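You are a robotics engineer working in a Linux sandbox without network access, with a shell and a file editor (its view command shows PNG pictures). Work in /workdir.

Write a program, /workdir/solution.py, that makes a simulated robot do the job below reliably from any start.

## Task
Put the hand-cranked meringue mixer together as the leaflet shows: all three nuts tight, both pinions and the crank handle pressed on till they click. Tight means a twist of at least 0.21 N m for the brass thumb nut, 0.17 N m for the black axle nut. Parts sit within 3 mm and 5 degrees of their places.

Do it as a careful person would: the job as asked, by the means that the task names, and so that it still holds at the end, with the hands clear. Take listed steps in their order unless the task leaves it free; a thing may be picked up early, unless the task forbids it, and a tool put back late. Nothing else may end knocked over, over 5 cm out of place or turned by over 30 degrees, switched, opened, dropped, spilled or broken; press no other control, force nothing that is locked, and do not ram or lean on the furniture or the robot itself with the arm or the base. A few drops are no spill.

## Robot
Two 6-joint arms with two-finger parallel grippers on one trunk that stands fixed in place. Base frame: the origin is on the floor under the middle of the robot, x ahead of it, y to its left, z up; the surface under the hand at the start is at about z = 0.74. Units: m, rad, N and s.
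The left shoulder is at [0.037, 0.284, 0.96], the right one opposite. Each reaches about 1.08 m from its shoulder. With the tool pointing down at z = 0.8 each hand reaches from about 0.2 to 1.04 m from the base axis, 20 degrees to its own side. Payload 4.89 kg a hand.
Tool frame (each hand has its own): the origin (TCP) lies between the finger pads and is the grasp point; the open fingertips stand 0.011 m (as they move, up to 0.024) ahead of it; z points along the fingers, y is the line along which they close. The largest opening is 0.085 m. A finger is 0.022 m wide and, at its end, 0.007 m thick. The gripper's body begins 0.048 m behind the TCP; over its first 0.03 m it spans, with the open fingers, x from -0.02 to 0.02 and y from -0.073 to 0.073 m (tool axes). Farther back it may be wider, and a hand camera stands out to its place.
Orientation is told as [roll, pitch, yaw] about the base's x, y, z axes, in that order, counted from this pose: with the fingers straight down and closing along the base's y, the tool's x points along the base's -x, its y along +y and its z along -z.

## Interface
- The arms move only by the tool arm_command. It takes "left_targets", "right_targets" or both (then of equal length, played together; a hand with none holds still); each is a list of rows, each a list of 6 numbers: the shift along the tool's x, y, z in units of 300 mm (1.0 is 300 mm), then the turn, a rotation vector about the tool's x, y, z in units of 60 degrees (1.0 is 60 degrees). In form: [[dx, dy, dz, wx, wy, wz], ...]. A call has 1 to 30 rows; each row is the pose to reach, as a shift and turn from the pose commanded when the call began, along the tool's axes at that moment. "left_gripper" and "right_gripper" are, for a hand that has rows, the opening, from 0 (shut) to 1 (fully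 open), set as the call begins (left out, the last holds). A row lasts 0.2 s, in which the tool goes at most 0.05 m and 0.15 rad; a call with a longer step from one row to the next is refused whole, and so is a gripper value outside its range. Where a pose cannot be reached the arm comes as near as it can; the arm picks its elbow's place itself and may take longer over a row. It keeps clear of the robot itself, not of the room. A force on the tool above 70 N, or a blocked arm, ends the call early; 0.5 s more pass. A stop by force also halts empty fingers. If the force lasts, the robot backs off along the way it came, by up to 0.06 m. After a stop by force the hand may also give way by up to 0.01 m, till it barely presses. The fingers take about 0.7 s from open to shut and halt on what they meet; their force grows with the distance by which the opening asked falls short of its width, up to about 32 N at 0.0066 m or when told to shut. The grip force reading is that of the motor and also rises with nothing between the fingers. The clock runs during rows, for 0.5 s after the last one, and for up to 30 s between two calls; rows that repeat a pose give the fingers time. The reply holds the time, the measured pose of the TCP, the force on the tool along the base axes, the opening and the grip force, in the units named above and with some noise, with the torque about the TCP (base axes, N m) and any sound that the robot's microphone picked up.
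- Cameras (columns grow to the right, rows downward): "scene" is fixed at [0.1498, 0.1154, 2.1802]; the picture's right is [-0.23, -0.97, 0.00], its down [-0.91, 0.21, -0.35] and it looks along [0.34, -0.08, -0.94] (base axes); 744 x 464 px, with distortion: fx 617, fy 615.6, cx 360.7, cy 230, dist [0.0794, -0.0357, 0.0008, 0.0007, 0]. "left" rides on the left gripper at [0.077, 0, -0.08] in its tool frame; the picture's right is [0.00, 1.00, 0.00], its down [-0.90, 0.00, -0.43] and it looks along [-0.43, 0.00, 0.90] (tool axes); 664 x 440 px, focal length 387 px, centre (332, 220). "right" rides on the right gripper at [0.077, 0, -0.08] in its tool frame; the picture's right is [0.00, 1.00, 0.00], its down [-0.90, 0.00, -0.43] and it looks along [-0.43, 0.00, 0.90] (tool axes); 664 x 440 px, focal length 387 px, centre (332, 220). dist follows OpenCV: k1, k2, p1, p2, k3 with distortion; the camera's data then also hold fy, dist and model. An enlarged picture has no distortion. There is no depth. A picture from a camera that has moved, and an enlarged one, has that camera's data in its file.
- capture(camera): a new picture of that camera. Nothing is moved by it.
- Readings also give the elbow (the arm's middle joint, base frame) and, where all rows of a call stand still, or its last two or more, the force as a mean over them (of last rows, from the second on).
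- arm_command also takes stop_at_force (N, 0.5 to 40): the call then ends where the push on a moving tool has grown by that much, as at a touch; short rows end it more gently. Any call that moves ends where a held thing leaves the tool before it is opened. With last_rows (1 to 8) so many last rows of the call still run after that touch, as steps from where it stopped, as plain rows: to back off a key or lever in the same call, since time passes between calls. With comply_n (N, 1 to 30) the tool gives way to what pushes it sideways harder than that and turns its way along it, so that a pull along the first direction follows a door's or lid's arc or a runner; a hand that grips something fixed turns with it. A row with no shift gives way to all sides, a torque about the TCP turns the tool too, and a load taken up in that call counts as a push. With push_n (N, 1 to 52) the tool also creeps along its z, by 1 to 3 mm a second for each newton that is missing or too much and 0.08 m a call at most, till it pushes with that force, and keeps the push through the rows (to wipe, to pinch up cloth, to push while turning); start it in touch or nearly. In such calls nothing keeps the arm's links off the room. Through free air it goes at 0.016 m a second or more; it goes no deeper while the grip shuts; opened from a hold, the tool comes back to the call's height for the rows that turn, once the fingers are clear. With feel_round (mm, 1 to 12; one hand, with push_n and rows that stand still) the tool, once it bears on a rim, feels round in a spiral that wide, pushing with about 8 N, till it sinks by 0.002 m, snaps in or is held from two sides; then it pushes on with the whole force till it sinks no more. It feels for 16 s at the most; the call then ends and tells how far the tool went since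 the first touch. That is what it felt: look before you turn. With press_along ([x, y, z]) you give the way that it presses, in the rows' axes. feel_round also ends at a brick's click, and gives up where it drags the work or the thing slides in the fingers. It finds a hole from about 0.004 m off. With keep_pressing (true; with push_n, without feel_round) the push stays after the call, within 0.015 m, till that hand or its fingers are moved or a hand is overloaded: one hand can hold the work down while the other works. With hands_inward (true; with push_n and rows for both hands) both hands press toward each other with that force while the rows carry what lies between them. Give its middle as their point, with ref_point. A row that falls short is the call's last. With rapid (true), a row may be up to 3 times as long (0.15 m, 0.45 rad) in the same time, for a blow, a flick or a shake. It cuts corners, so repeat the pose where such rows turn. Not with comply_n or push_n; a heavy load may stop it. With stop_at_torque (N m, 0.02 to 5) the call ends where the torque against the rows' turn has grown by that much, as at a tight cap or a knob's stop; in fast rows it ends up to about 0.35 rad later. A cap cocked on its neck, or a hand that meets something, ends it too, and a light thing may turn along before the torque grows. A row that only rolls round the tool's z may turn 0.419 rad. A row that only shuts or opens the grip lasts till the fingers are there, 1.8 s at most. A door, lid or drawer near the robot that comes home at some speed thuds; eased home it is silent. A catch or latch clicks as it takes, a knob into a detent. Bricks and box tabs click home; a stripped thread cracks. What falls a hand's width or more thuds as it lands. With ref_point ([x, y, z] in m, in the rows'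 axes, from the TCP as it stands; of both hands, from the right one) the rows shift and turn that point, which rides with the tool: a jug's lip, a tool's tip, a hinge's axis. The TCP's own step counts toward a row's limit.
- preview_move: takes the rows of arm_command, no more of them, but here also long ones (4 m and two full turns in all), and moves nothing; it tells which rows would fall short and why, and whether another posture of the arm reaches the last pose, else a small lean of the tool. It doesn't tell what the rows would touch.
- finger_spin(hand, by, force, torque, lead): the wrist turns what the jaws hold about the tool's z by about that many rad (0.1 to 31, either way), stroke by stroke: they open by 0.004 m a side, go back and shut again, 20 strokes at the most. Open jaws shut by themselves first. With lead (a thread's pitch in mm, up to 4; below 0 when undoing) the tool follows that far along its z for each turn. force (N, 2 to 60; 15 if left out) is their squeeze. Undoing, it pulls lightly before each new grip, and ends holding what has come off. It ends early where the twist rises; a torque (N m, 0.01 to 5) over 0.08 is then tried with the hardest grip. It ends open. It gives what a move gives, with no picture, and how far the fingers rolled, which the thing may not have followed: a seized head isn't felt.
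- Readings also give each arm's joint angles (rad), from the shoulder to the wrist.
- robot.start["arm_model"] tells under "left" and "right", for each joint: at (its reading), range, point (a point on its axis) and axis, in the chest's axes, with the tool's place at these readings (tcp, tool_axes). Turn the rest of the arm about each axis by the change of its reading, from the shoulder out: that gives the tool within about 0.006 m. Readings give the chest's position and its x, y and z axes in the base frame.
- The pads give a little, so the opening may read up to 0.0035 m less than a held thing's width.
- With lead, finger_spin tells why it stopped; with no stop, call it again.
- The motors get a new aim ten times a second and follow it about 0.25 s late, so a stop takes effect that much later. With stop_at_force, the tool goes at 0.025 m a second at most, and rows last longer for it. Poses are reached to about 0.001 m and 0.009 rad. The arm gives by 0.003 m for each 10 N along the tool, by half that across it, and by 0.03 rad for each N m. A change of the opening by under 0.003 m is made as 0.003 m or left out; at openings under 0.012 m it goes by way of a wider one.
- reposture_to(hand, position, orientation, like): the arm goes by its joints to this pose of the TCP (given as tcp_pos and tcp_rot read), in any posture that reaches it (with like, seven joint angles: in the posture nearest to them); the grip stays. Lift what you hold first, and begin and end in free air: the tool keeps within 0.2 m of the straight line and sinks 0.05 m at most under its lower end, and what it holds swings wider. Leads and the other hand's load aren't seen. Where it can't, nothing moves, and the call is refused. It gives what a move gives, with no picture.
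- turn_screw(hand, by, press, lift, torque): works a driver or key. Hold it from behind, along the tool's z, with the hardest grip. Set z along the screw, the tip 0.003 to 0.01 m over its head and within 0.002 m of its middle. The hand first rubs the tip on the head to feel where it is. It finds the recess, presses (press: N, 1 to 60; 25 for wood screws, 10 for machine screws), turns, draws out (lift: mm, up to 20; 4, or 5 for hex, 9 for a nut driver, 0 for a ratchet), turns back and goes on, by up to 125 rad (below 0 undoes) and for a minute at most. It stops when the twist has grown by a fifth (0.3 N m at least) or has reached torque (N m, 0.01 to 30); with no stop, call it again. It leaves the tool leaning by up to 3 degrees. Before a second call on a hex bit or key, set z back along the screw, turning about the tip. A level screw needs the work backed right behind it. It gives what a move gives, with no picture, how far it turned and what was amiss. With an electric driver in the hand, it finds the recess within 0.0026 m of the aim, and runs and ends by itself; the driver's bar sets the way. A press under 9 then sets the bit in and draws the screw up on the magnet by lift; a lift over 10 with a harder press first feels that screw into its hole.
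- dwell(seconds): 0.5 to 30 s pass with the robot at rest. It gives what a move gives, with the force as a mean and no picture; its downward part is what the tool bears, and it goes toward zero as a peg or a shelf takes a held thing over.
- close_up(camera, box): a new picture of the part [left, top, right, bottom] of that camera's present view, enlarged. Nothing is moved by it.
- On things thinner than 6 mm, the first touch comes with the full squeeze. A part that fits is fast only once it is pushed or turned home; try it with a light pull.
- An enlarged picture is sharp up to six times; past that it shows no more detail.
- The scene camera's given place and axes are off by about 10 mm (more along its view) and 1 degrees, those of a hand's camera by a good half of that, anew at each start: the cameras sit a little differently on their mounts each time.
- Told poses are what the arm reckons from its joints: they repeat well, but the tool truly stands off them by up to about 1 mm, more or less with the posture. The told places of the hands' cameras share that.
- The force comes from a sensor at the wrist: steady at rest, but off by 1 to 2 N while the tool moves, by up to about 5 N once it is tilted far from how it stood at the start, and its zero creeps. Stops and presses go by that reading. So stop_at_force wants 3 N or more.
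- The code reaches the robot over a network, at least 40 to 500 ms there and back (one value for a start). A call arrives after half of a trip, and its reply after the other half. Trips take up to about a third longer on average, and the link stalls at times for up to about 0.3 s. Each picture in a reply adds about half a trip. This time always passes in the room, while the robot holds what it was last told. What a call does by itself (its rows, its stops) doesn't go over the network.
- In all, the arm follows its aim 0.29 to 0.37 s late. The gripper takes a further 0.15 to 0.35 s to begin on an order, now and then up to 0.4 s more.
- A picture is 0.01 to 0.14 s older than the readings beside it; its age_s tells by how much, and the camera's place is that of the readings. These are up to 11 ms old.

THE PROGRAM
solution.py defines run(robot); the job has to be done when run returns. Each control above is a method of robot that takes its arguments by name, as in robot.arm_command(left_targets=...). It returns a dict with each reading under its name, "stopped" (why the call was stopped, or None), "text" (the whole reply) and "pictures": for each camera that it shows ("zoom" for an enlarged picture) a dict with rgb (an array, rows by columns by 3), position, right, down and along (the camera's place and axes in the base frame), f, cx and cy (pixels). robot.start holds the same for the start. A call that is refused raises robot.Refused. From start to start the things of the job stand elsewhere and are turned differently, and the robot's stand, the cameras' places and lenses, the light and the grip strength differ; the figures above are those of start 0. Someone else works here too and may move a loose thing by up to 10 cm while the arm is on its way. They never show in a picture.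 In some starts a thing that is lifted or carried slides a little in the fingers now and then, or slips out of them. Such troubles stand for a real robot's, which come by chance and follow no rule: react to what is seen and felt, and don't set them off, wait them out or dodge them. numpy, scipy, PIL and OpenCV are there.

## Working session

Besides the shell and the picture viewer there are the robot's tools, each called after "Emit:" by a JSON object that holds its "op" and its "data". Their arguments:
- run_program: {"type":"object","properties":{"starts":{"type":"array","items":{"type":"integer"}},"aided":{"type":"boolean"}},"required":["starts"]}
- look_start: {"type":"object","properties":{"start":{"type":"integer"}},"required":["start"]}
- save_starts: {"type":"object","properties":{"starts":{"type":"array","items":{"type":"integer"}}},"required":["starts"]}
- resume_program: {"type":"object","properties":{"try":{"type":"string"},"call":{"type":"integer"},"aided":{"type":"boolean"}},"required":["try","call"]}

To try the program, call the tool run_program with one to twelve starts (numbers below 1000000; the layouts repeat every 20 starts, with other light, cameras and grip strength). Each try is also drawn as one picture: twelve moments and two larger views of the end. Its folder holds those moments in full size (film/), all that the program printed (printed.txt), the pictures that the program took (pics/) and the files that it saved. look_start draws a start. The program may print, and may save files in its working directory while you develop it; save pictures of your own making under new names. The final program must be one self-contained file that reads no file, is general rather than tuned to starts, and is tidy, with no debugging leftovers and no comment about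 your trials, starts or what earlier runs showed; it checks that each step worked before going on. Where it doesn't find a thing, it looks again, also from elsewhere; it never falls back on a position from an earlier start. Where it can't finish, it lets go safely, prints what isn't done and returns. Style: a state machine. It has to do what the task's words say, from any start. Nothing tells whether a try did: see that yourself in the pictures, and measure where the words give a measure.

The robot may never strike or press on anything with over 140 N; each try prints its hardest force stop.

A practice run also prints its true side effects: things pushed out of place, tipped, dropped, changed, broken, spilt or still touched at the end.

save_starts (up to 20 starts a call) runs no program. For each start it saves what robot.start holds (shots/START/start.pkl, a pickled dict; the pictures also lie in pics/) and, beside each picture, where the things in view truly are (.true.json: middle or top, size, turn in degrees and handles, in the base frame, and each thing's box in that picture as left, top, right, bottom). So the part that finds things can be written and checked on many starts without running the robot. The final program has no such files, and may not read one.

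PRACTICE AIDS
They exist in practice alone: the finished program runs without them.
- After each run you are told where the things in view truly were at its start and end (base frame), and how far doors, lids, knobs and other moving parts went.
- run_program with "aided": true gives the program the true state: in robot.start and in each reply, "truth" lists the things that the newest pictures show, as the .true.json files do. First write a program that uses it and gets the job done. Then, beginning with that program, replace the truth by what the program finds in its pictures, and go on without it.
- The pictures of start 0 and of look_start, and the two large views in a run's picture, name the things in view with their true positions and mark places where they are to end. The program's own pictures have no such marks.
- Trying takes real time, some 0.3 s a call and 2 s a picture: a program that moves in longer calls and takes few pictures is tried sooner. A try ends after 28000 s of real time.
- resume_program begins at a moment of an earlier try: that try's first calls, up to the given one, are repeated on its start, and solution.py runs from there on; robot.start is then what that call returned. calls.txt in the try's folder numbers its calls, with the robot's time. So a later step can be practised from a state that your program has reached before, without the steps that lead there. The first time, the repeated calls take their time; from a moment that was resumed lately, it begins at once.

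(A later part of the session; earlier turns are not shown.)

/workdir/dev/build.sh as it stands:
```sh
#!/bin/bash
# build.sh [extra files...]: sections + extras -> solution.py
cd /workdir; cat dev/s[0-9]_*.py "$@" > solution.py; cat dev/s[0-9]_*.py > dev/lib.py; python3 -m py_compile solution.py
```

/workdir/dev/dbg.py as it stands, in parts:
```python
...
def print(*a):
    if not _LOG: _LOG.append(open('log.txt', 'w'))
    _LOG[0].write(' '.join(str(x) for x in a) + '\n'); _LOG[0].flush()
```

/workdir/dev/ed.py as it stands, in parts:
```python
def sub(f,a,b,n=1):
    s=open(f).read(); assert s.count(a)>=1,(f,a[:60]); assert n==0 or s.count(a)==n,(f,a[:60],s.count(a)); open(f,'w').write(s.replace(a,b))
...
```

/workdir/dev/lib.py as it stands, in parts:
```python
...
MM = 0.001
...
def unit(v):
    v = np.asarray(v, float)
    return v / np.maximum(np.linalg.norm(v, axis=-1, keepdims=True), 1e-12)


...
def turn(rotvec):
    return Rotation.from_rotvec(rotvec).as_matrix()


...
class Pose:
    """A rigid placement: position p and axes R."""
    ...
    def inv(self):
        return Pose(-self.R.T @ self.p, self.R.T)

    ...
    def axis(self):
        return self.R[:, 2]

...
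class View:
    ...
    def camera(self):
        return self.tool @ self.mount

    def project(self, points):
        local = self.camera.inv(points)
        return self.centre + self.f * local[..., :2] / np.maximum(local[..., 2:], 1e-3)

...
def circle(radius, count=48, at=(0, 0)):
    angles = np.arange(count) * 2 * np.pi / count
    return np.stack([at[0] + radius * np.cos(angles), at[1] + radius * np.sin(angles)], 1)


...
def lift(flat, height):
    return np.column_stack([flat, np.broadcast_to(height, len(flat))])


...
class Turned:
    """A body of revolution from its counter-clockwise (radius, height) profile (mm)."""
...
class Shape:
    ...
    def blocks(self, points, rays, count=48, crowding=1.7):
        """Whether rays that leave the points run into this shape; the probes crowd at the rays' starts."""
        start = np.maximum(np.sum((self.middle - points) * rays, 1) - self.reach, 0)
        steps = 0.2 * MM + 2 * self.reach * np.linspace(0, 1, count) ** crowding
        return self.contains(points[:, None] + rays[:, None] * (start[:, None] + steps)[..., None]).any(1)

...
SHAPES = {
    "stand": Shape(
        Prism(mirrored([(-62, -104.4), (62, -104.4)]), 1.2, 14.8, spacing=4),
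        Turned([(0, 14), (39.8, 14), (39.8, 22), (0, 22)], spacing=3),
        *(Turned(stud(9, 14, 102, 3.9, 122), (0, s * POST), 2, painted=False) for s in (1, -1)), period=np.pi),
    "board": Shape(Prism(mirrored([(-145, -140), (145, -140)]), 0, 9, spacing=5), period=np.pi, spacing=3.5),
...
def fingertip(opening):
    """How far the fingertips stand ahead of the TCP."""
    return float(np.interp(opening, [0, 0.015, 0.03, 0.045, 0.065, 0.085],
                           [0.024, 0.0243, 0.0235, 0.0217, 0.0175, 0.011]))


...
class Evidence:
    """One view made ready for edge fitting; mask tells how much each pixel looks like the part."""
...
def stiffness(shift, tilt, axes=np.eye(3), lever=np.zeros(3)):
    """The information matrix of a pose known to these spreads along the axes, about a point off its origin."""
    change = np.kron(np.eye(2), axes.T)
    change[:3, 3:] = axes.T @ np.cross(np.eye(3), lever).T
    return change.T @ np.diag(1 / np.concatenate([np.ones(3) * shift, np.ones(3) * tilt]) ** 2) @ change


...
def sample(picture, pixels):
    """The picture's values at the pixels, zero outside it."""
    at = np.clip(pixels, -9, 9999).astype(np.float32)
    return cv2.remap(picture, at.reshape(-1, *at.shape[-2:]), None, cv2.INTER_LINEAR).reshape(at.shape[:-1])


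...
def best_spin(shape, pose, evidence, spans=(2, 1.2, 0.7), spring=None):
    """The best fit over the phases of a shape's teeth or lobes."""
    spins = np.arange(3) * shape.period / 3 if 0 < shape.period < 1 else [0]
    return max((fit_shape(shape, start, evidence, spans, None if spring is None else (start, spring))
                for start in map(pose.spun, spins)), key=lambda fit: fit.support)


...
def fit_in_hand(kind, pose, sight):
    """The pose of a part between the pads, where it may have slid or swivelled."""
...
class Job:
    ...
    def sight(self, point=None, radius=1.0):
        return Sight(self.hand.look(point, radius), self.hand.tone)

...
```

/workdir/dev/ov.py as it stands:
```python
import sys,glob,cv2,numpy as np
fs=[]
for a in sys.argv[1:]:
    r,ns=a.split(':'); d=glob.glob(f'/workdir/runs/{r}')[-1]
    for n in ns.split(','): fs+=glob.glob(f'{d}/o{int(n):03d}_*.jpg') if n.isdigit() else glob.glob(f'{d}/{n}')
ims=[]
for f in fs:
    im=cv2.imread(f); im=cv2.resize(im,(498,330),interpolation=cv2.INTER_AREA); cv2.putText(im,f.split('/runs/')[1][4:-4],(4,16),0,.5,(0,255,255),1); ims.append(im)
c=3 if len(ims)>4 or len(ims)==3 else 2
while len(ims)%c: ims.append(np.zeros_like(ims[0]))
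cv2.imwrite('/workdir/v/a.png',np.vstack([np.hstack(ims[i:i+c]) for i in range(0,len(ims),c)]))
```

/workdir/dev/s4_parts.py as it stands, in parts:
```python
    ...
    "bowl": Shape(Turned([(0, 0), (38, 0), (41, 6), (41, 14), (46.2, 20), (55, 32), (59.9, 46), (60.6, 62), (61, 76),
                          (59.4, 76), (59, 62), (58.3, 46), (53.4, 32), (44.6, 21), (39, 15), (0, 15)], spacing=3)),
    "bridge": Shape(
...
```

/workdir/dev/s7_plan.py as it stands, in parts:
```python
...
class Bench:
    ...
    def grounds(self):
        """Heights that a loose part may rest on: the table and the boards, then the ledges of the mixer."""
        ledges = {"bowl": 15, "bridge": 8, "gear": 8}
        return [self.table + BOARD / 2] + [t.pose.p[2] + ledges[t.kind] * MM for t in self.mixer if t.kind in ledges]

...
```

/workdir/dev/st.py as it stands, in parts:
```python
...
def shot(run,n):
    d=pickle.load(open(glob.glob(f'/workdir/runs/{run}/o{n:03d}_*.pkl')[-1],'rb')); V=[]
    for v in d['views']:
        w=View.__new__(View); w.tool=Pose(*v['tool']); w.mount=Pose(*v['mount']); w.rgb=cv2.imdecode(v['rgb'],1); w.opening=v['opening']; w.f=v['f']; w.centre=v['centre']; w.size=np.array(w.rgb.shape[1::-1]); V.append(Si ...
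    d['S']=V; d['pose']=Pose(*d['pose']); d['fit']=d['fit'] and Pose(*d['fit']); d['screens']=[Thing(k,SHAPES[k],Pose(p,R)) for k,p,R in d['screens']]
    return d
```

View /workdir/v/a.png

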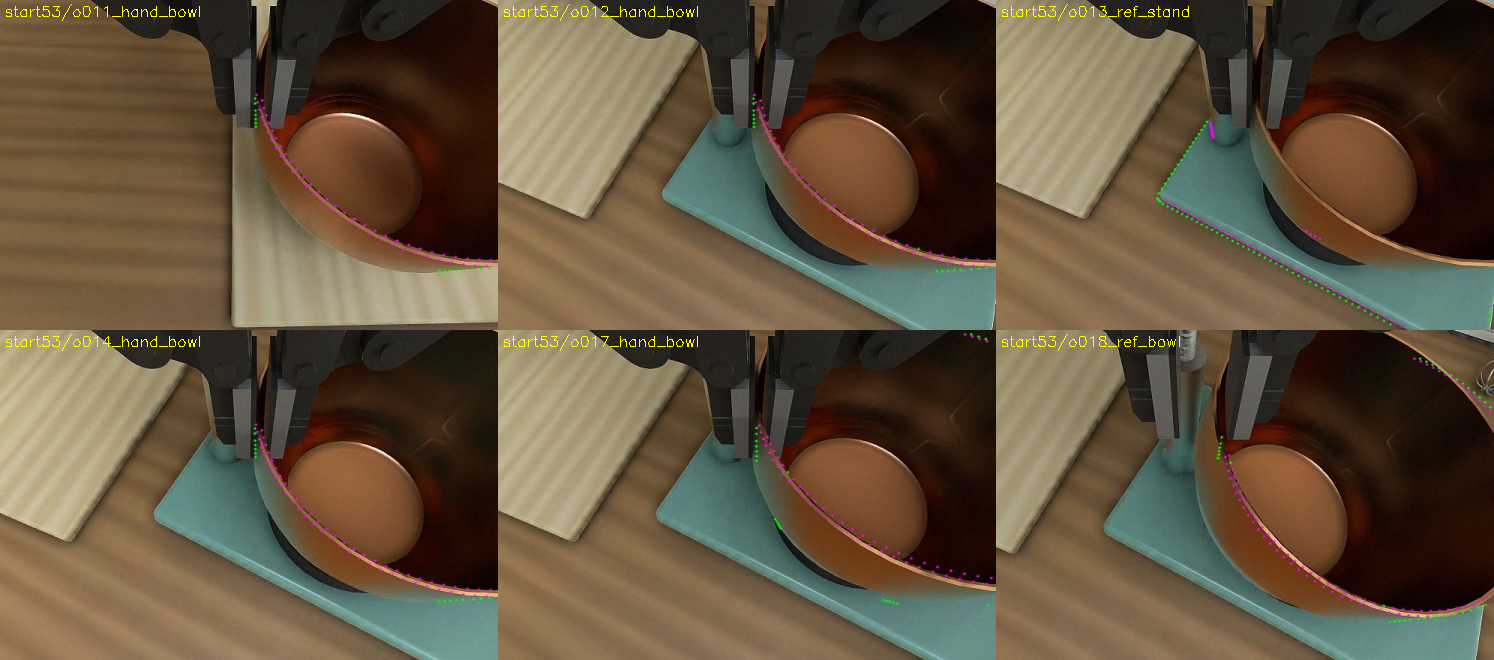

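```bash
cd /workdir && cat dev/s3_shape.py dev/s2_cam.py; cat dev/x_hand.py
```

```text
# ---------------------------------------------------------------- shapes

def circle(radius, count=48, at=(0, 0)):
    angles = np.arange(count) * 2 * np.pi / count
    return np.stack([at[0] + radius * np.cos(angles), at[1] + radius * np.sin(angles)], 1)


def lobed(outer, inner, count):
    angles = np.arange(count * 6) * np.pi / 3 / count
    radii = (outer + inner) / 2 + (outer - inner) / 2 * np.cos(count * angles)
    return circle(1, count * 6) * radii[:, None]


def toothed(tip, root, count, tip_width, root_width):
    tooth = np.array([[root, -root_width / 2], [tip, -tip_width / 2], [tip, tip_width / 2], [root, root_width / 2]])
    return np.concatenate([tooth @ turn(Z * 2 * np.pi * k / count)[:2, :2].T for k in range(count)])


def lift(flat, height):
    return np.column_stack([flat, np.broadcast_to(height, len(flat))])


class Region:
    """A flat outline with holes, as a fine raster for inside tests."""

    CELL = 0.1 * MM

    def __init__(self, loops):
        self.origin = loops[0].min(0) - 2 * self.CELL
        cells = [np.round((loop - self.origin) / self.CELL).astype(np.int32) for loop in loops]
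        self.raster = np.zeros(cells[0].max(0)[::-1] + 3, np.uint8)
        cv2.fillPoly(self.raster, cells, 1)

    def contains(self, u, v):
        column = np.clip((u - self.origin[0]) / self.CELL + 0.5, 0, self.raster.shape[1] - 1).astype(int)
        row = np.clip((v - self.origin[1]) / self.CELL + 0.5, 0, self.raster.shape[0] - 1).astype(int)
        return self.raster[row, column] > 0


def along_loop(loop, spacing):
    """Evenly spaced points on a counter-clockwise loop, with their tangents and outward normals."""
    sides = np.roll(loop, -1, 0) - loop
    ends = np.cumsum(norm(sides))
    stations = (np.arange(int(ends[-1] / spacing)) + 0.5) * spacing
    side = np.searchsorted(ends, stations)
    tangents = unit(sides)[side]
    points = loop[side] + sides[side] - tangents * (ends[side] - stations)[:, None]
    return points, tangents, tangents[:, ::-1] * (1, -1)


class Prism:
    """An upright extrusion of an outline with holes (mm)."""

    def __init__(self, outline, low, high, holes=(), spacing=1.0, painted=True):
        loops = [np.array(outline, float) * MM] + [np.array(hole, float)[::-1] * MM for hole in holes]
        self.low, self.high, self.painted = low * MM, high * MM, painted
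        self.region, self.loop = Region(loops), loops[0]
        points, tangents, normals = (np.concatenate(c) for c in zip(*(along_loop(l, spacing * MM) for l in loops)))
        self.creases = [np.concatenate(c) for c in zip(*(
            (lift(points, z), lift(tangents, 0), unit(lift(normals, up)))
            for z, up in ((self.low, -1), (self.high, 1))))]
        hull = cv2.convexHull((self.loop / MM).astype(np.float32))[:, 0] * MM
        hull = hull[::max(1, len(hull) // 32)]
        self.corners = np.concatenate([lift(hull, self.low), lift(hull, self.high)])
        self.heights = np.linspace(self.low, self.high, int((high - low) / spacing) + 2)[1:-1]

    def contains(self, q):
        return (q[..., 2] > self.low) & (q[..., 2] < self.high) & self.region.contains(q[..., 0], q[..., 1])

    def surface(self, spacing):
        rim = along_loop(self.loop, spacing)[0]
        low, high = self.loop.min(0), self.loop.max(0)
        face = np.mgrid[low[0]:high[0]:spacing, low[1]:high[1]:spacing].reshape(2, -1).T
        face = face[self.region.contains(*face.T)]
        heights = np.linspace(self.low, self.high, int((self.high - self.low) / spacing) + 2)
        return np.concatenate([lift(rim, z) for z in heights] + [lift(face, z) for z in (self.low, self.high)])

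    def edges(self, eye):
        sight = unit(self.loop - eye[:2])
        across = unit(-eye[:2])[::-1] * (1, -1)
        rims = [(lift(np.tile(self.loop[np.argmax(sight @ across * s)], (len(self.heights), 1)), self.heights),
                 np.tile(Z, (len(self.heights), 1)), np.tile([*across * s, 0], (len(self.heights), 1))) for s in (1, -1)]
        return [np.concatenate(c) for c in zip(self.creases, *rims)]


class Turned:
    """A body of revolution from its counter-clockwise (radius, height) profile (mm)."""

    def __init__(self, profile, at=(0, 0), spacing=1.0, painted=True):
        loop = np.array(profile, float) * MM
        self.loop, self.at, self.painted = loop, np.array([*at, 0.0]) * MM, painted
        self.region = Region([np.where(loop[:, :1] > 0, loop, loop - (MM, 0))])
        points, tangents, normals = along_loop(loop, spacing * MM)
        outer = (points[:, 0] > 0) & (normals[:, 0] > 0.1)
        self.flank = points[outer], tangents[outer], normals[outer]
        after = unit(np.roll(loop, -1, 0) - loop)
        creases = [(np.zeros((0, 3)),) * 3]
        for (radius, z), a, b in zip(loop, np.roll(after, 1, 0), after):
            if radius > 0 and a[0] * b[1] - a[1] * b[0] > 0.62:
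                ring, out = circle(1, max(12, int(2 * np.pi * radius / spacing / MM))), unit(a - b)
                creases.append((lift(ring * radius, z) + self.at, lift(ring[:, ::-1] * (-1, 1), 0),
                                lift(ring * out[0], out[1])))
        self.creases = [np.concatenate(c) for c in zip(*creases)]
        hull = cv2.convexHull((loop / MM).astype(np.float32))[:, 0] * MM
        self.corners = np.concatenate([lift(circle(r, 24), z) for r, z in hull if r > 0]) + self.at

    def contains(self, q):
        return self.region.contains(np.hypot(q[..., 0] - self.at[0], q[..., 1] - self.at[1]), q[..., 2])

    def surface(self, spacing):
        profile = np.concatenate([along_loop(self.loop, spacing)[0], self.loop])
        return np.concatenate([lift(circle(r, int(2 * np.pi * r / spacing) + 1), z) for r, z in profile]) + self.at

    def edges(self, eye):
        eye = eye - self.at
        points, tangents, normals = self.flank
        cosine = (points[:, 0] - (eye[2] - points[:, 1]) * normals[:, 1] / normals[:, 0]) / max(norm(eye[:2]), 1e-6)
        seen = np.abs(cosine) < 0.98
        rims = []
        for s in (1, -1):
            angles = heading(eye) + s * np.arccos(cosine[seen])
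            ring = np.stack([np.cos(angles), np.sin(angles)], 1)
            point, tangent, normal = (lift(ring * v[seen, :1], v[seen, 1]) for v in self.flank)
            rims.append((point + self.at, unit(np.cross(normal, point - eye)), normal))
        return [np.concatenate(c) for c in zip(self.creases, *rims)]


class Shape:
    """Solids that make up a thing, with envelopes for its wiry bits; the origin is the middle of its underside."""

    def __init__(self, *solids, period=0.0, envelopes=(), spacing=2.5):
        self.solids, self.period = solids, period
        self.corners = np.concatenate([s.corners for s in (*solids, *envelopes)])
        self.low, self.high = self.corners.min(0), self.corners.max(0)
        self.height = self.high[2]
        self.middle = Z * self.height / 2
        self.reach = float(norm(self.corners - self.middle).max())
        self.skin = np.concatenate([s.surface(spacing * MM) for s in (*solids, *envelopes)])
        self.paint = np.concatenate([s.surface(spacing * MM) for s in solids if s.painted])
        self.heart = Z * self.paint[:, 2].mean()
        self.paint_reach = float(norm(self.paint - self.heart).max())

    def contains(self, points):
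        near = np.all((points > self.low - 0.5 * MM) & (points < self.high + 0.5 * MM), -1)
        inside = np.zeros(near.shape, bool)
        inside[near] = np.any([s.contains(points[near]) for s in self.solids], 0)
        return inside

    def blocks(self, points, rays, count=48, crowding=1.7):
        """Whether rays that leave the points run into this shape; the probes crowd at the rays' starts."""
        start = np.maximum(np.sum((self.middle - points) * rays, 1) - self.reach, 0)
        steps = 0.2 * MM + 2 * self.reach * np.linspace(0, 1, count) ** crowding
        return self.contains(points[:, None] + rays[:, None] * (start[:, None] + steps)[..., None]).any(1)

    def edges(self, eye):
        """The edges seen from eye: points, tangents, normals, and which bound the painted outline."""
        found = [(*e, np.full(len(e[0]), s.painted)) for s in self.solids for e in [s.edges(eye)]]
        points, tangents, normals, painted = (np.concatenate(c) for c in zip(*found))
        off = points + normals * 0.3 * MM
        rays = unit(eye - off)
        seen = ~self.blocks(off, rays)
        outward = unit(np.cross(tangents, rays))
        outward *= np.sign(np.sum(outward * normals, 1))[:, None]
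        outline = ~self.blocks((points + outward * 0.4 * MM)[seen], -rays[seen]) & painted[seen]
        return points[seen], tangents[seen], outward[seen], outline


# ---------------------------------------------------------------- cameras

class View:
    """A picture with the corrected pose of its camera and the hand that took it."""

    def __init__(self, picture, told_mount, mount, opening):
        axes = np.array([picture["right"], picture["down"], picture["along"]], float).T
        told = Pose(picture["position"], Rotation.from_matrix(axes).as_matrix())
        self.tool, self.bias = told @ told_mount.inv, np.zeros(3)
        self.mount, self.rgb, self.opening = mount, picture["rgb"], opening
        self.f, self.centre = float(picture["f"]), np.array([picture["cx"], picture["cy"]], float) - 0.5
        self.size = np.array(self.rgb.shape[1::-1])

    @property
    def camera(self):
        return self.tool @ self.mount

    def project(self, points):
        local = self.camera.inv(points)
        return self.centre + self.f * local[..., :2] / np.maximum(local[..., 2:], 1e-3)

    def depth(self, points):
        return (np.asarray(points, float) - self.camera.p) @ self.camera.axis

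    def local_rays(self, pixels):
        flat = (np.asarray(pixels, float) - self.centre) / self.f
        return unit(np.concatenate([flat, np.ones(flat.shape[:-1] + (1,))], -1))

    def rays(self, pixels):
        return self.local_rays(pixels) @ self.camera.R.T

    def on_plane(self, pixels, height):
        rays = self.rays(pixels)
        return self.camera.p + rays * (height - self.camera.p[2]) / np.minimum(rays[..., 2:], -1e-3)

    def shows(self, pixels, margin=2):
        return np.all((pixels >= margin) & (pixels <= self.size - 1 - margin), axis=-1)


def meet(origins_a, rays_a, origins_b, rays_b):
    """Where pairs of rays pass each other, and the angle by which they miss."""
    across = np.cross(rays_a, rays_b)
    base = origins_b - origins_a
    square = np.maximum(np.sum(across * across, -1), 1e-9)
    along_a = np.sum(np.cross(base, rays_b) * across, -1) / square
    along_b = np.sum(np.cross(base, rays_a) * across, -1) / square
    points = (origins_a + rays_a * along_a[..., None] + origins_b + rays_b * along_b[..., None]) / 2
    miss = np.sum(base * across, -1) / np.sqrt(square) / np.maximum(np.hypot(along_a, along_b), 0.1)
    return points, np.where(np.minimum(along_a, along_b) > 0.12, miss, 1.0)


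def matched_rays(views):
    """Features seen in two views: the views' numbers and the rays in their cameras."""
    sift, matcher = cv2.SIFT_create(3000, contrastThreshold=0.012, enable_precise_upscale=True), cv2.BFMatcher()
    found = []
    for view in views:
        gray = cv2.cvtColor(view.rgb, cv2.COLOR_RGB2GRAY)
        gray = cv2.convertScaleAbs(gray, alpha=220 / max(np.percentile(gray, 99), 1))
        points, descriptors = sift.detectAndCompute(gray, None)
        found.append((view.local_rays([p.pt for p in points]), descriptors))
    matches = []
    for i, j in itertools.combinations(range(len(views)), 2):
        for best, second in matcher.knnMatch(found[i][1], found[j][1], k=2):
            if best.distance < 0.7 * second.distance:
                matches.append((i, j, found[i][0][best.queryIdx], found[j][0][best.trainIdx]))
    return [np.array(column) for column in zip(*matches)]


def find_mount(views):
    """Finds the camera's mount from overlapping views; also gives the points they share."""
    first, second, rays_a, rays_b = matched_rays(views)
    spread = np.concatenate([[8 * MM] * 3, [0.012] * 3] + [[0.15 * MM] * 3 + [0.0003] * 3] * len(views))

    def intersect(x, keep):
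        steps = (x * spread).reshape(-1, 6)
        mount = CAMERA_ON_TOOL.nudged(steps[0])
        cameras = [view.tool.nudged(step) @ mount for view, step in zip(views, steps[1:])]
        origins, axes = np.array([c.p for c in cameras]), np.array([c.R for c in cameras])
        i, j = first[keep], second[keep]
        return meet(origins[i], np.einsum("nij,nj->ni", axes[i], rays_a[keep]),
                    origins[j], np.einsum("nij,nj->ni", axes[j], rays_b[keep]))

    x, everything = np.zeros(len(spread)), np.ones(len(first), bool)
    for gate in (0.03, 0.008, 0.003, 0.0015):
        keep = np.abs(intersect(x, everything)[1]) < gate
        if keep.sum() < 150:
            raise Trouble("too few features to calibrate the camera")

        def residuals(y):
            miss = intersect(y, keep)[1] / gate * 3
            return np.concatenate([np.arcsinh(miss) * gate / 0.003, y])

        x = least_squares(residuals, x, method="lm", max_nfev=8 * len(x)).x
    mount = CAMERA_ON_TOOL.nudged((x * spread)[:6])
    wide = keep & (norm(np.array([v.tool.p for v in views])[first] - np.array([v.tool.p for v in views])[second]) > 0.06)
    return mount, intersect(x, wide)[0]

from st import *
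from multiprocessing import Pool
import sys
cv2.setNumThreads(1)
def one(f):
    run=f.split('/')[3]; n=int(f.split('/o')[-1][:3]); d=shot(run,n); k=d['kind']; pose=d['pose']
    if k=='beater' and run<'015': pose=pose@Pose(-Z*2.5*MM)
    fit=fit_in_hand(k,pose,d['S'][0]); t=d['S'][0].view.tool.inv; h=SHAPES[k].heart
    return f'{run} {n}',k,fit.support,fit.count,((t@fit.pose)(h)-(t@pose)(h))*1000,np.degrees(angle_between(fit.pose.axis,pose.axis)),np.degrees(pitch_of(t@pose)),np.degrees(pitch_of(t@fit.pose))
if __name__=='__main__':
    fs=[f for f in sorted(glob.glob(f'/workdir/runs/{sys.argv[1]}/o*_hand_{sys.argv[2]}.pkl')) if not ('014_start69' in f and 150<int(f.split('/o')[-1][:3])<300)]
    R=Pool(2).map(one,fs)
    for k in sorted({r[1] for r in R}):
        Q=[r for r in R if r[1]==k]; print(k,len(Q),'s',np.percentile([r[2] for r in Q],[0,10,50]).round(2),'n',int(np.median([r[3] for r in Q])),'d',np.median([r[4] for r in Q],0).round(2),np.std([r[4] for r in Q],0).round(2))
    for r in R:
        if r[2]<0.65 or norm(r[4])>2 or r[5]>3: print('  ',r[0],r[1],round(r[2],2),r[3],r[4].round(1),round(r[5],1),round(r[6]),round(r[7]))
```

```bash
cd /workdir/dev && cat st.py && cat > a.py <<'E'
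from st import *
import sys
tot=None; rs=np.arange(30,46,0.25); zs=np.arange(6,24,0.25)
ims=[]
for f in sorted(glob.glob('/workdir/runs/01[45]*/o*_find_bowl.pkl')):
    run=f.split('/')[3]; n=int(f.split('/o')[-1][:3]); d=shot(run,n)
    if d['fit'] is None: continue
    pose=d['fit'] if isinstance(d['fit'],Pose) else Pose(*d['fit'])
    S=np.zeros((len(rs),len(zs)))
    for s in d['S']:
        v=s.view; g=cv2.GaussianBlur(np.log(v.rgb.astype(np.float32)+12),(0,0),1.0)
        m=np.sqrt((cv2.Sobel(g,-1,1,0)**2+cv2.Sobel(g,-1,0,1)**2).sum(2)); m=m/(m+0.5)
        eye=pose.inv(v.camera.p)
        ring=circle(1,120); q=lift(ring*36*MM,16*MM); vis=~SHAPES['bowl'].blocks(q,unit(eye-q))
        for i,r in enumerate(rs):
            P=np.array([pose(lift(ring[vis]*r*MM,z*MM)) for z in zs])
            S[i]+=sample(m,v.project(P)).mean(1)
    i,j=np.unravel_index(S.argmax(),S.shape); print(run,n,rs[i],zs[j],S.max().round(2))
    tot=S if tot is None else tot+S
i,j=np.unravel_index(tot.argmax(),tot.shape); print(rs[i],zs[j])
cv2.imwrite('/workdir/v/a.png',cv2.resize(np.uint8(255*(tot-tot.min())/np.ptp(tot)),None,fx=6,fy=6))
E
python3 a.py
```

```text
from col import *
import time
src=open('/workdir/dev/trace.py').read()
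exec(src[src.index('def _restore'):src.index('for _s in State')])
class Fake:
    class Refused(Exception): pass
def job(run,n):
    d=glob.glob(f'/workdir/runs/{run}')[-1]; s=int(d.split('start')[1])%20
    r=Fake(); r.start=pickle.load(open(f'/workdir/shots/{s}/start.pkl','rb')); J=Job(r); _restore(J,pickle.load(open(f'{d}/state{n:04d}.pkl','rb')))
    for h in J.hands: put(h,parking(h))
    return J
def put(h,p,o=None):
    h.readings[h.name+'_tcp_pos']=p.p-h.bias; h.readings[h.name+'_tcp_rot']=Rotation.from_matrix(p.R@TOOL_DOWN).as_euler('xyz')
    if o is not None: h.readings[h.name+'_opening']=o
def shot(run,n):
    d=pickle.load(open(glob.glob(f'/workdir/runs/{run}/o{n:03d}_*.pkl')[-1],'rb')); V=[]
    for v in d['views']:
        w=View.__new__(View); w.tool=Pose(*v['tool']); w.mount=Pose(*v['mount']); w.rgb=cv2.imdecode(v['rgb'],1); w.opening=v['opening']; w.f=v['f']; w.centre=v['centre']; w.size=np.array(w.rgb.shape[1::-1]); V.append(Sight(w,d['tone']))
    d['S']=V; d['pose']=Pose(*d['pose']); d['fit']=d['fit'] and Pose(*d['fit']); d['screens']=[Thing(k,SHAPES[k],Pose(p,R)) for k,p,R in d['screens']]
    return d
014_start41 8 38.75 6.25 1.55
014_start52 8 39.0 6.0 1.52
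014_start54 8 38.75 6.5 1.55
014_start56 8 38.75 6.0 1.52
014_start56 15 38.5 6.0 1.39
014_start57 8 39.0 6.0 1.54
014_start62 8 38.75 6.0 1.57
014_start69 8 38.75 7.0 1.54
015_start43 8 39.0 6.5 1.59
015_start44 8 38.5 6.5 1.51
015_start44 17 38.75 6.0 1.51
015_start46 17 38.75 6.5 1.53
015_start53 8 38.75 6.0 1.49
015_start53 19 38.25 6.0 1.42
015_start58 8 38.5 6.75 1.51
015_start60 8 39.0 6.25 1.51
015_start89 8 38.75 6.75 1.52
38.75 6.0
```

```bash
cd /workdir/dev && sed -i 's/zs=np.arange(6,24,0.25)/zs=np.arange(0,12,0.25)/; s/ring\*36\*MM,16\*MM/ring*36*MM,15.5*MM/' a.py && python3 a.py && python3 ov.py 015_start89:8,9,10,11,14 015_start60:11
```

```text
014_start41 8 38.75 6.25 1.55
014_start52 8 39.0 6.0 1.52
014_start54 8 38.75 6.5 1.55
014_start56 8 38.75 5.75 1.52
014_start56 15 39.25 4.25 1.48
014_start57 8 39.0 6.0 1.54
014_start62 8 38.75 6.0 1.57
014_start69 8 38.75 7.0 1.54
015_start43 8 39.0 6.5 1.59
015_start44 8 38.5 6.5 1.51
015_start44 17 39.25 4.75 1.56
015_start46 17 38.75 6.5 1.53
015_start53 8 38.75 6.0 1.49
015_start53 19 39.25 4.25 1.54
015_start58 8 38.5 6.75 1.51
015_start60 8 39.0 6.25 1.51
015_start89 8 38.75 6.75 1.52
38.75 5.75
```

View /workdir/v/a.png

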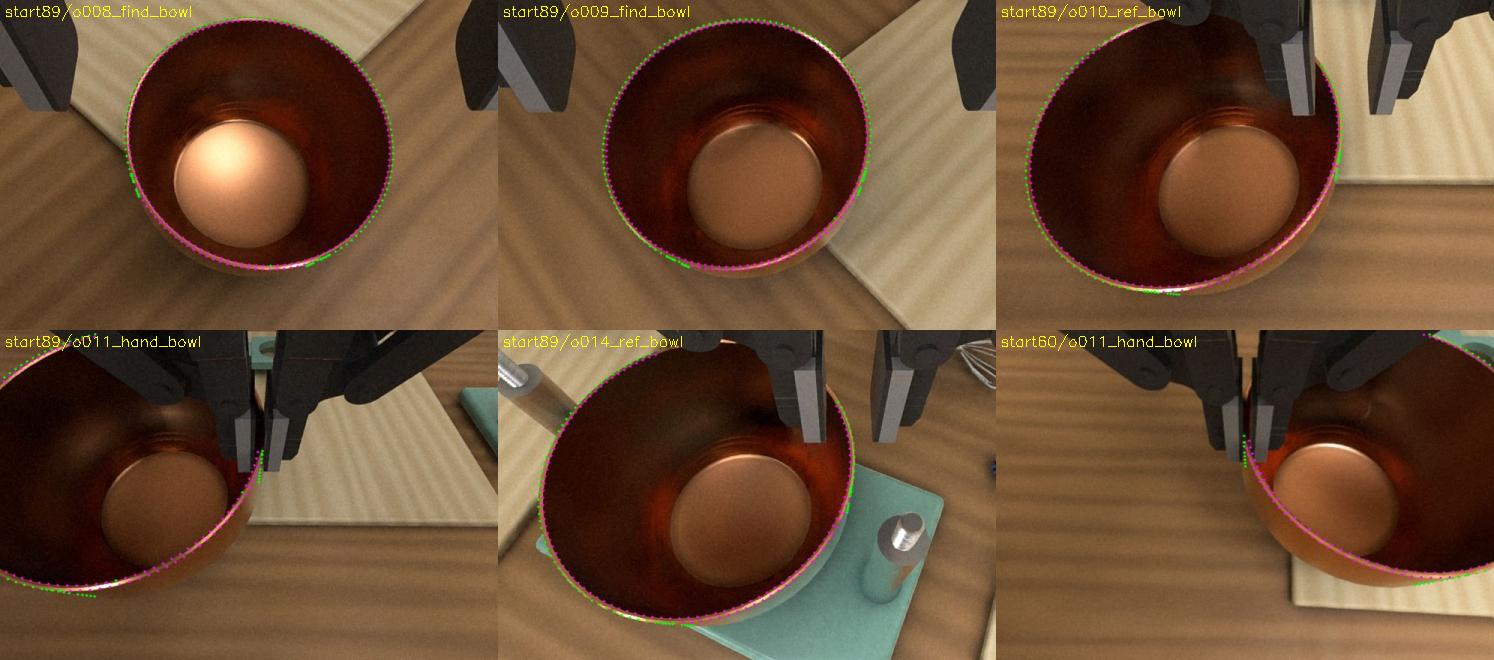

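```bash
cd /workdir/dev && cat ed.py && python3 - <<'E'
from ed import *
sub('s4_parts.py','''(59.4, 76), (59, 62), (58.3, 46), (53.4, 32), (44.6, 21), (39, 15), (0, 15)], spacing=3)),''',
'''(59.4, 76), (59, 62), (58.3, 46), (53.4, 32), (44.6, 21), (39.5, 15), (39.5, 5), (0, 5)],
                         spacing=3),
                  Turned([(0, 3), (38.8, 3), (38.8, 6.1), (0, 6.1)], spacing=2.5, painted=False)),''')
sub('s7_plan.py','ledges = {"bowl": 15,','ledges = {"bowl": 6,')
E
./build.sh && cat > a.py <<'E'
from st import *
for f in sorted(glob.glob('/workdir/runs/01[45]*/o*_hand_bowl.pkl')):
    run=f.split('/')[3]; n=int(f.split('/o')[-1][:3]); d=shot(run,n); t=d['S'][0].view.tool.inv
    fit=fit_in_hand('bowl',d['pose'],d['S'][0]); a,b=t@d['fit'],t@fit.pose; sg=np.sign(a.p[1])
    print(run,n,round(fit.support,2),fit.count,'foot old',(a.p*1000*(1,sg,1)).round(1),'new',(b.p*1000*(1,sg,1)).round(1),'tilt',np.degrees(a.axis[:2]*(1,sg)).round(1),np.degrees(b.axis[:2]*(1,sg)).round(1))
E
python3 a.py
```

```text
def sub(f,a,b,n=1):
    s=open(f).read(); assert s.count(a)>=1,(f,a[:60]); assert n==0 or s.count(a)==n,(f,a[:60],s.count(a)); open(f,'w').write(s.replace(a,b))
def between(f,a,b,new):
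    s=open(f).read(); i=s.index(a); j=s.index(b,i+1); open(f,'w').write(s[:i]+new+s[j:])
014_start41 11 0.64 234 foot old [-0.1 60.2 86.2] new [ 0.  60.1 81.7] tilt [-0.5 -0. ] [-0.3  0. ]
014_start41 12 0.7 257 foot old [ 0.1 60.3 86.4] new [-0.8 59.6 86.3] tilt [-0.6 -0. ] [0.1 0.5]
014_start52 11 0.72 201 foot old [-3.5 59.9 81.7] new [-0.3 60.  81.6] tilt [ 2.1 -0.2] [ 0.1 -0.5]
014_start52 12 0.74 204 foot old [-1.1 59.4 81.4] new [-1.  59.8 82.2] tilt [ 0.6 -0.2] [ 0.5 -0.3]
014_start52 14 0.76 202 foot old [-1.4 59.8 81.4] new [-0.8 59.8 81.8] tilt [ 0.8 -0.4] [ 0.4 -0.3]
014_start52 16 0.73 205 foot old [-1.2 59.6 81.5] new [-1.1 59.7 82.4] tilt [ 0.7 -0.4] [ 0.5 -0.3]
014_start54 11 0.65 250 foot old [-1.1 57.8 83.3] new [-1.9 59.  83.1] tilt [0.4 0.9] [0.8 1.1]
014_start54 12 0.85 248 foot old [-0.7 56.7 83.8] new [ 0.3 55.  82.5] tilt [0.2 1.6] [-0.3  2.4]
014_start56 11 0.68 236 foot old [-0.4 60.4 87.2] new [-1.2 59.3 83.5] tilt [-0. -0.] [0.9 0.7]
014_start56 12 0.73 253 foot old [-0.4 60.2 87.4] new [-1.1 60.2 87.2] tilt [-0.   0.1] [0.5 0.1]
014_start56 18 0.66 233 foot old [-1.3 60.6 86.1] new [-1.4 58.5 84.7] tilt [ 0.4 -0.2] [0.6 1.4]
014_start56 19 0.73 246 foot old [-1.3 60.8 86.6] new [-1.8 60.  86.3] tilt [ 0.3 -0.3] [0.7 0.2]
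014_start57 11 0.69 220 foot old [-1.  59.7 81.1] new [-1.1 59.1 81.6] tilt [ 0.7 -0.4] [0.7 0.1]
014_start57 12 0.68 220 foot old [-1.1 59.4 81.2] new [-1.  59.1 81.6] tilt [ 0.8 -0.2] [0.7 0.1]
014_start62 11 0.7 209 foot old [-0.4 60.5 86. ] new [-0.1 60.2 82.2] tilt [ 0.1 -0.2] [0.5 0.2]
014_start62 12 0.73 222 foot old [-0.4 60.4 86.2] new [-1.4 59.6 86.2] tilt [ 0.2 -0.1] [0.8 0.5]
014_start69 11 0.75 250 foot old [-0.3 60.1 85.4] new [-0.3 56.2 83.9] tilt [-0.1  0.1] [0.2 2.3]
014_start69 12 0.67 253 foot old [ 0.1 60.  85.3] new [-0.6 58.1 84.6] tilt [-0.3  0.2] [0.3 1.2]
015_start43 11 0.58 238 foot old [ 0.7 61.5 86.2] new [-1.9 59.1 84.1] tilt [-0.5 -0.9] [0.3 0.7]
015_start43 12 0.66 260 foot old [ 0.6 61.5 86.4] new [ 0.3 60.5 86.2] tilt [-0.5 -0.8] [-0.2 -0.2]
015_start44 11 0.7 221 foot old [-4.2 59.2 82.8] new [-1.2 59.7 82.3] tilt [2.9 0.2] [1. 0.]
015_start44 12 0.67 221 foot old [-1.1 60.5 87.4] new [-0.8 59.9 82.6] tilt [ 0.3 -0.3] [ 0.7 -0.1]
015_start44 14 0.74 238 foot old [-1.1 60.4 87.3] new [-1.6 59.8 87.5] tilt [ 0.3 -0.1] [0.7 0.3]
015_start44 20 0.69 232 foot old [-0.8 58.1 84.6] new [-1.6 59.9 81.9] tilt [0.8 1. ] [1.6 0.4]
015_start44 21 0.84 234 foot old [-0.7 56.9 84.2] new [-0.3 55.4 84.1] tilt [0.9 1.8] [0.6 2.7]
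015_start46 20 0.7 214 foot old [ 0.3 61.1 86.3] new [ 0.4 60.3 80.1] tilt [-0.3 -0.4] [ 0.4 -0.2]
015_start46 21 0.74 234 foot old [ 0.1 60.5 86.5] new [-0.2 60.4 86.5] tilt [-0.5 -0.2] [-0.3 -0.2]
015_start53 11 0.72 201 foot old [-1.3 59.2 81.5] new [-1.  58.6 82.2] tilt [0.8 0.2] [0.6 0.7]
015_start53 12 0.7 202 foot old [-1.5 59.4 81.4] new [-1.5 59.3 81.8] tilt [1.  0.1] [1.  0.3]
015_start53 14 0.79 200 foot old [-1.2 59.1 81.4] new [-0.7 56.8 83.3] tilt [0.8 0.3] [0.2 1.9]
015_start53 15 0.68 201 foot old [-1.5 59.7 81.1] new [ 0.5 60.2 81.4] tilt [1.  0.1] [-0.3 -0.2]
015_start53 17 0.65 191 foot old [ 9.6 60.3 80.9] new [-1.7 58.3 81.6] tilt [-7.8  0.4] [-0.4  1.2]
015_start53 22 0.72 199 foot old [-1.4 59.3 81.7] new [-1.4 58.4 82.3] tilt [0.4 0.3] [0.3 0.9]
015_start53 23 0.73 202 foot old [-1.5 59.3 81.6] new [-1.8 59.5 81.6] tilt [0.5 0.3] [0.7 0.2]
015_start58 11 0.69 235 foot old [-1.9 59.9 81.1] new [ 0.2 59.9 81.4] tilt [ 1.4 -0.6] [ 0.  -0.7]
015_start58 12 0.69 236 foot old [-2.1 59.  81.8] new [ 1.5 60.2 81.1] tilt [ 1.7 -0. ] [-0.4 -0.9]
015_start58 14 0.71 230 foot old [-1.1 58.6 82.6] new [ 1.1 60.4 81.4] tilt [1.  0.2] [-0.9 -0.3]
015_start60 11 0.7 231 foot old [-0.3 59.2 84.7] new [-0.6 58.3 83.3] tilt [0.1 0.2] [0.4 0.6]
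015_start60 12 0.71 241 foot old [ 0.2 58.3 85.3] new [-0.5 58.3 84.8] tilt [-0.3  0.8] [0.2 0.7]
015_start89 11 0.75 252 foot old [-0.3 58.4 83.3] new [-0.4 58.7 82.5] tilt [-0.1  0.6] [0.1 0.3]
015_start89 12 0.68 255 foot old [-1.1 59.3 81.8] new [ 0.8 60.  81.2] tilt [ 0.6 -0.2] [-0.7 -0.7]
```

```bash
cd /workdir/dev && cat > a.py <<'E'
from st import *
from multiprocessing import Pool
cv2.setNumThreads(1)
def one(f):
    run=f.split('/')[3]; n=int(f.split('/o')[-1][:3]); d=shot(run,n); tool=d['S'][0].view.tool; t=tool.inv; sight=d['S'][0]
    pose=d['pose']; sg=np.sign((t@pose).p[1]); shape=SHAPES['bowl']; ev=[Evidence(sight.view)]
    pads, closing = tool(Z * (fingertip(sight.view.opening) - 0.008)), tool.R[:, 1]
    out=[]
    for tilt in (0,0.03,0.06,0.09):
        R=turn(tool.R[:,0]*sg*tilt); start=Pose(pads+R@(pose.p-pads),R@pose.R)
        axes = np.column_stack([unit(np.cross(closing, start.axis)), closing, start.axis])
        spring = stiffness((0.003, 0.0015, 0.003), (0.04, 0.12, 0.2), axes, pads - start.p)
        fit=best_spin(shape,start,ev,(3,2,1.2,0.7),spring); b=t@fit.pose
        out.append(f"{fit.support:.2f} {(b.p*1000*(1,sg,1)).round(1)} {np.degrees(b.axis[:2]*(1,sg)).round(1)}")
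    return f'{run} {n} '+' | '.join(out)
if __name__=='__main__':
    print('\n'.join(Pool(2).map(one,sorted(glob.glob('/workdir/runs/01[45]*/o*_hand_bowl.pkl')))))
E
python3 a.py
```

```text
014_start41 11 0.64 [ 0.  60.1 81.7] [-0.3  0. ] | 0.74 [ 0.6 55.7 83.7] [-0.7  3. ] | 0.74 [ 0.6 55.6 83.6] [-0.7  3.1] | 0.68 [-0.9 54.9 86.3] [0.2 4. ]
014_start41 12 0.70 [-0.8 59.6 86.3] [0.1 0.5] | 0.67 [-0.1 56.7 86.1] [-0.4  2.1] | 0.67 [ 1.3 55.1 88.2] [-1.6  3.2] | 0.72 [ 0.9 54.6 92.8] [-1.9  4.5]
014_start52 11 0.72 [-0.3 60.  81.6] [ 0.1 -0.5] | 0.80 [ 0.1 55.6 83.6] [-0.5  2.3] | 0.81 [ 0.2 55.5 83.5] [-0.5  2.4] | 0.74 [-1.3 54.8 86.6] [0.1 3.9]
014_start52 12 0.74 [-1.  59.8 82.2] [ 0.5 -0.3] | 0.72 [-0.6 58.  83.2] [0.1 1. ] | 0.82 [ 0.4 55.4 83.5] [-0.5  2.5] | 0.70 [-1.  54.8 86.1] [0.1 3.7]
014_start52 14 0.76 [-0.8 59.8 81.8] [ 0.4 -0.3] | 0.81 [ 0.4 55.5 83.5] [-0.6  2.5] | 0.82 [ 0.5 55.4 83.4] [-0.5  2.5] | 0.73 [-0.5 54.4 85.7] [-0.2  3.7]
014_start52 16 0.73 [-1.1 59.7 82.4] [ 0.5 -0.3] | 0.78 [-0.1 56.2 83. ] [-0.1  1.8] | 0.79 [ 0.  56.1 82.8] [-0.1  1.9] | 0.64 [-0.4 54.1 86.7] [-0.3  4.5]
014_start54 11 0.65 [-1.9 59.  83.1] [0.8 1.1] | 0.72 [-0.4 55.8 83.7] [-0.2  3. ] | 0.72 [-0.4 55.8 83.6] [-0.2  3.1] | 0.70 [-1.1 54.8 85.5] [0.1 4.1]
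014_start54 12 0.85 [ 0.3 55.  82.5] [-0.3  2.4] | 0.81 [-0.3 55.2 83.5] [-0.1  2.5] | 0.71 [-0.5 54.1 86.3] [-0.4  3.5] | 0.70 [-1.3 51.9 87.5] [-0.1  5. ]
014_start56 11 0.68 [-1.2 59.3 83.5] [0.9 0.7] | 0.74 [ 0.6 55.3 84.4] [-0.4  3.1] | 0.74 [ 0.7 55.3 84.3] [-0.4  3.2] | 0.73 [ 0.7 55.2 84.2] [-0.4  3.3]
014_start56 12 0.73 [-1.1 60.2 87.2] [0.5 0.1] | 0.64 [-1.  57.5 89.1] [0.2 2.2] | 0.65 [-0.9 57.4 89. ] [0.2 2.3] | 0.68 [ 1.  54.4 93.6] [-1.7  4.6]
014_start56 18 0.66 [-1.4 58.5 84.7] [0.6 1.4] | 0.75 [-0.  55.4 83.5] [-0.1  3.1] | 0.75 [ 0.  55.3 83.4] [-0.1  3.2] | 0.64 [-0.7 54.1 86.5] [-0.   4.5]
014_start56 19 0.73 [-1.8 60.  86.3] [0.7 0.2] | 0.68 [-1.6 57.5 87.8] [0.5 2.1] | 0.68 [-1.6 57.5 88. ] [0.4 2.3] | 0.69 [-0.1 54.7 93.1] [-1.5  4.3]
014_start57 11 0.69 [-1.1 59.1 81.6] [0.7 0.1] | 0.75 [ 0.3 55.6 83. ] [-0.3  3.1] | 0.74 [ 0.3 55.6 83. ] [-0.2  3.3] | 0.63 [-0.7 54.5 86.6] [0.1 4.7]
014_start57 12 0.68 [-1.  59.1 81.6] [0.7 0.1] | 0.80 [ 0.3 55.2 83.1] [-0.3  2.7] | 0.74 [ 0.4 55.3 82.8] [-0.3  3.4] | 0.69 [-0.1 55.6 83.5] [0.  3.5]
014_start62 11 0.70 [-0.1 60.2 82.2] [0.5 0.2] | 0.79 [-0.  56.2 84.5] [0.2 3.1] | 0.80 [ 0.2 55.9 84.1] [0.1 3.1] | 0.70 [-0.9 54.7 87.2] [0.5 4.5]
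014_start62 12 0.73 [-1.4 59.6 86.2] [0.8 0.5] | 0.75 [-1.  57.8 88. ] [0.4 2. ] | 0.76 [-1.  57.8 88. ] [0.4 2.1] | 0.69 [ 1.1 54.5 92.2] [-1.6  4.5]
014_start69 11 0.59 [-1.5 59.4 81.4] [1.2 0.7] | 0.72 [-0.1 55.9 83.3] [0.  3.1] | 0.72 [ 0.  55.8 83.1] [-0.   3.2] | 0.67 [-1.5 55.4 85.9] [0.8 4. ]
014_start69 12 0.67 [-0.6 58.1 84.6] [0.3 1.2] | 0.66 [-0.  57.2 87. ] [-0.4  2.2] | 0.63 [ 1.1 55.6 88.3] [-1.3  3.3] | 0.65 [ 0.  54.9 92.1] [-1.2  4.5]
015_start43 11 0.58 [-1.9 59.1 84.1] [0.3 0.7] | 0.73 [ 1.  55.5 82.7] [-0.5  3.1] | 0.74 [ 1.1 55.4 82.6] [-0.5  3.2] | 0.64 [ 0.2 54.5 84.9] [0.  4.3]
015_start43 12 0.66 [ 0.3 60.5 86.2] [-0.2 -0.2] | 0.68 [ 0.1 58.1 88.7] [-0.3  1.7] | 0.68 [ 0.2 57.8 88.4] [-0.4  1.8] | 0.67 [ 1.  54.6 92.4] [-1.4  4.2]
015_start44 11 0.70 [-1.2 59.7 82.3] [1. 0.] | 0.79 [-0.1 55.1 84.4] [0.1 2.5] | 0.76 [ 0.  55.  84.1] [0.  3.1] | 0.75 [ 0.1 55.  84.1] [0.  3.2]
015_start44 12 0.67 [-0.8 59.9 82.6] [ 0.7 -0.1] | 0.72 [-0.5 55.6 84.5] [0.4 2.2] | 0.76 [-0.  54.8 84.3] [0.  3.3] | 0.76 [ 0.  54.8 84.2] [0.  3.4]
015_start44 14 0.74 [-1.6 59.8 87.5] [0.7 0.3] | 0.70 [-1.9 57.5 89.1] [0.7 2.1] | 0.64 [ 0.1 57.2 90. ] [-0.8  2.2] | 0.72 [-0.3 54.4 94. ] [-1.4  4.4]
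015_start44 20 0.69 [-1.6 59.9 81.9] [1.6 0.4] | 0.79 [-0.2 55.6 83.6] [0.5 3.1] | 0.78 [-0.1 55.5 83.5] [0.5 3.2] | 0.69 [-0.8 55.  85.3] [0.8 4.1]
015_start44 21 0.84 [-0.3 55.4 84.1] [0.6 2.7] | 0.84 [-0.3 55.3 84.1] [0.6 2.7] | 0.84 [-0.2 55.3 83.9] [0.6 2.8] | 0.66 [ 1.  52.7 89.7] [-1.1  5. ]
015_start46 20 0.70 [ 0.4 60.3 80.1] [ 0.4 -0.2] | 0.63 [ 0.6 57.1 83.9] [-0.1  2.4] | 0.78 [ 1.  55.4 83.4] [-0.4  3.3] | 0.71 [-0.3 54.9 86. ] [0.3 4.4]
015_start46 21 0.74 [-0.2 60.4 86.5] [-0.3 -0.2] | 0.73 [-0.3 57.5 88.7] [-0.5  2. ] | 0.72 [-0.3 57.5 88.8] [-0.5  2.1] | 0.72 [ 0.4 54.5 93.5] [-1.7  4.5]
015_start53 11 0.72 [-1.  58.6 82.2] [0.6 0.7] | 0.83 [ 0.2 55.7 83.7] [-0.4  2.6] | 0.83 [ 0.3 55.7 83.5] [-0.4  2.7] | 0.74 [-0.2 56.1 84.2] [-0.1  3.2]
015_start53 12 0.70 [-1.5 59.3 81.8] [1.  0.3] | 0.82 [ 0.1 55.6 83.9] [-0.4  2.8] | 0.82 [ 0.2 55.5 83.9] [-0.4  2.8] | 0.74 [-1.1 55.3 86.6] [0.2 4. ]
015_start53 14 0.79 [-0.7 56.8 83.3] [0.2 1.9] | 0.82 [-0.5 56.5 83. ] [0.2 2. ] | 0.75 [-0.5 56.7 83.1] [0.3 2.5] | 0.68 [ 0.1 54.  88.6] [-0.8  5.3]
015_start53 15 0.68 [ 0.5 60.2 81.4] [-0.3 -0.2] | 0.82 [-0.7 55.9 82.9] [0.3 2.6] | 0.82 [-0.6 55.8 82.8] [0.3 2.7] | 0.73 [-2.  55.5 85.4] [0.9 3.8]
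015_start53 17 0.65 [-1.7 58.3 81.6] [-0.4  1.2] | 0.67 [-0.2 58.6 81.6] [-1.3  1. ] | 0.69 [ 0.9 55.7 86.4] [-2.6  3.9] | 0.66 [ 1.1 55.3 85.9] [-2.1  4.4]
015_start53 22 0.72 [-1.4 58.4 82.3] [0.3 0.9] | 0.83 [-0.4 56.  83.5] [-0.5  2.5] | 0.76 [-0.6 56.3 83.6] [-0.3  3.3] | 0.76 [-0.5 56.2 83.6] [-0.3  3.4]
015_start53 23 0.73 [-1.8 59.5 81.6] [0.7 0.2] | 0.83 [-0.5 55.9 83.8] [-0.4  2.7] | 0.76 [-0.7 56.3 84. ] [-0.2  3.3] | 0.68 [-1.4 55.4 85.9] [0.1 4.2]
015_start58 11 0.69 [ 0.2 59.9 81.4] [ 0.  -0.7] | 0.84 [ 0.8 55.4 83.5] [-0.6  2.4] | 0.84 [ 0.8 55.4 83.5] [-0.6  2.5] | 0.69 [-0.5 55.1 86.5] [1. 4.]
015_start58 12 0.69 [ 1.5 60.2 81.1] [-0.4 -0.9] | 0.77 [ 0.9 55.2 84.1] [-0.6  3.4] | 0.78 [ 0.9 55.2 84.1] [-0.6  3.5] | 0.71 [ 0.3 54.4 86.4] [-0.2  4.5]
015_start58 14 0.71 [ 1.1 60.4 81.4] [-0.9 -0.3] | 0.78 [ 0.6 55.6 83.2] [-0.4  2.8] | 0.79 [ 0.6 55.6 83.1] [-0.4  3. ] | 0.72 [-0.  54.9 86.1] [-0.   4.1]
015_start60 11 0.70 [-0.6 58.3 83.3] [0.4 0.6] | 0.75 [-0.3 55.7 83.7] [0.2 3. ] | 0.75 [-0.3 55.6 83.5] [0.2 3.1] | 0.67 [-1.2 54.8 85.8] [0.7 4.2]
015_start60 12 0.71 [-0.5 58.3 84.8] [0.2 0.7] | 0.77 [-0.5 55.5 84.2] [0.3 2.4] | 0.71 [-0.3 54.3 86.9] [-0.1  3.6] | 0.70 [ 1.  53.8 90.8] [-1.5  4.5]
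015_start89 11 0.75 [-0.4 58.7 82.5] [0.1 0.3] | 0.85 [ 1.  55.4 83. ] [-0.9  2.4] | 0.85 [ 1.  55.3 83. ] [-0.9  2.4] | 0.71 [-0.4 54.9 86.1] [-0.1  3.8]
015_start89 12 0.68 [ 0.8 60.  81.2] [-0.7 -0.7] | 0.83 [ 0.9 55.1 83.1] [-0.9  2.6] | 0.83 [ 0.9 55.  83. ] [-0.9  2.7] | 0.65 [-0.3 54.6 86.1] [0.8 4.2]
```

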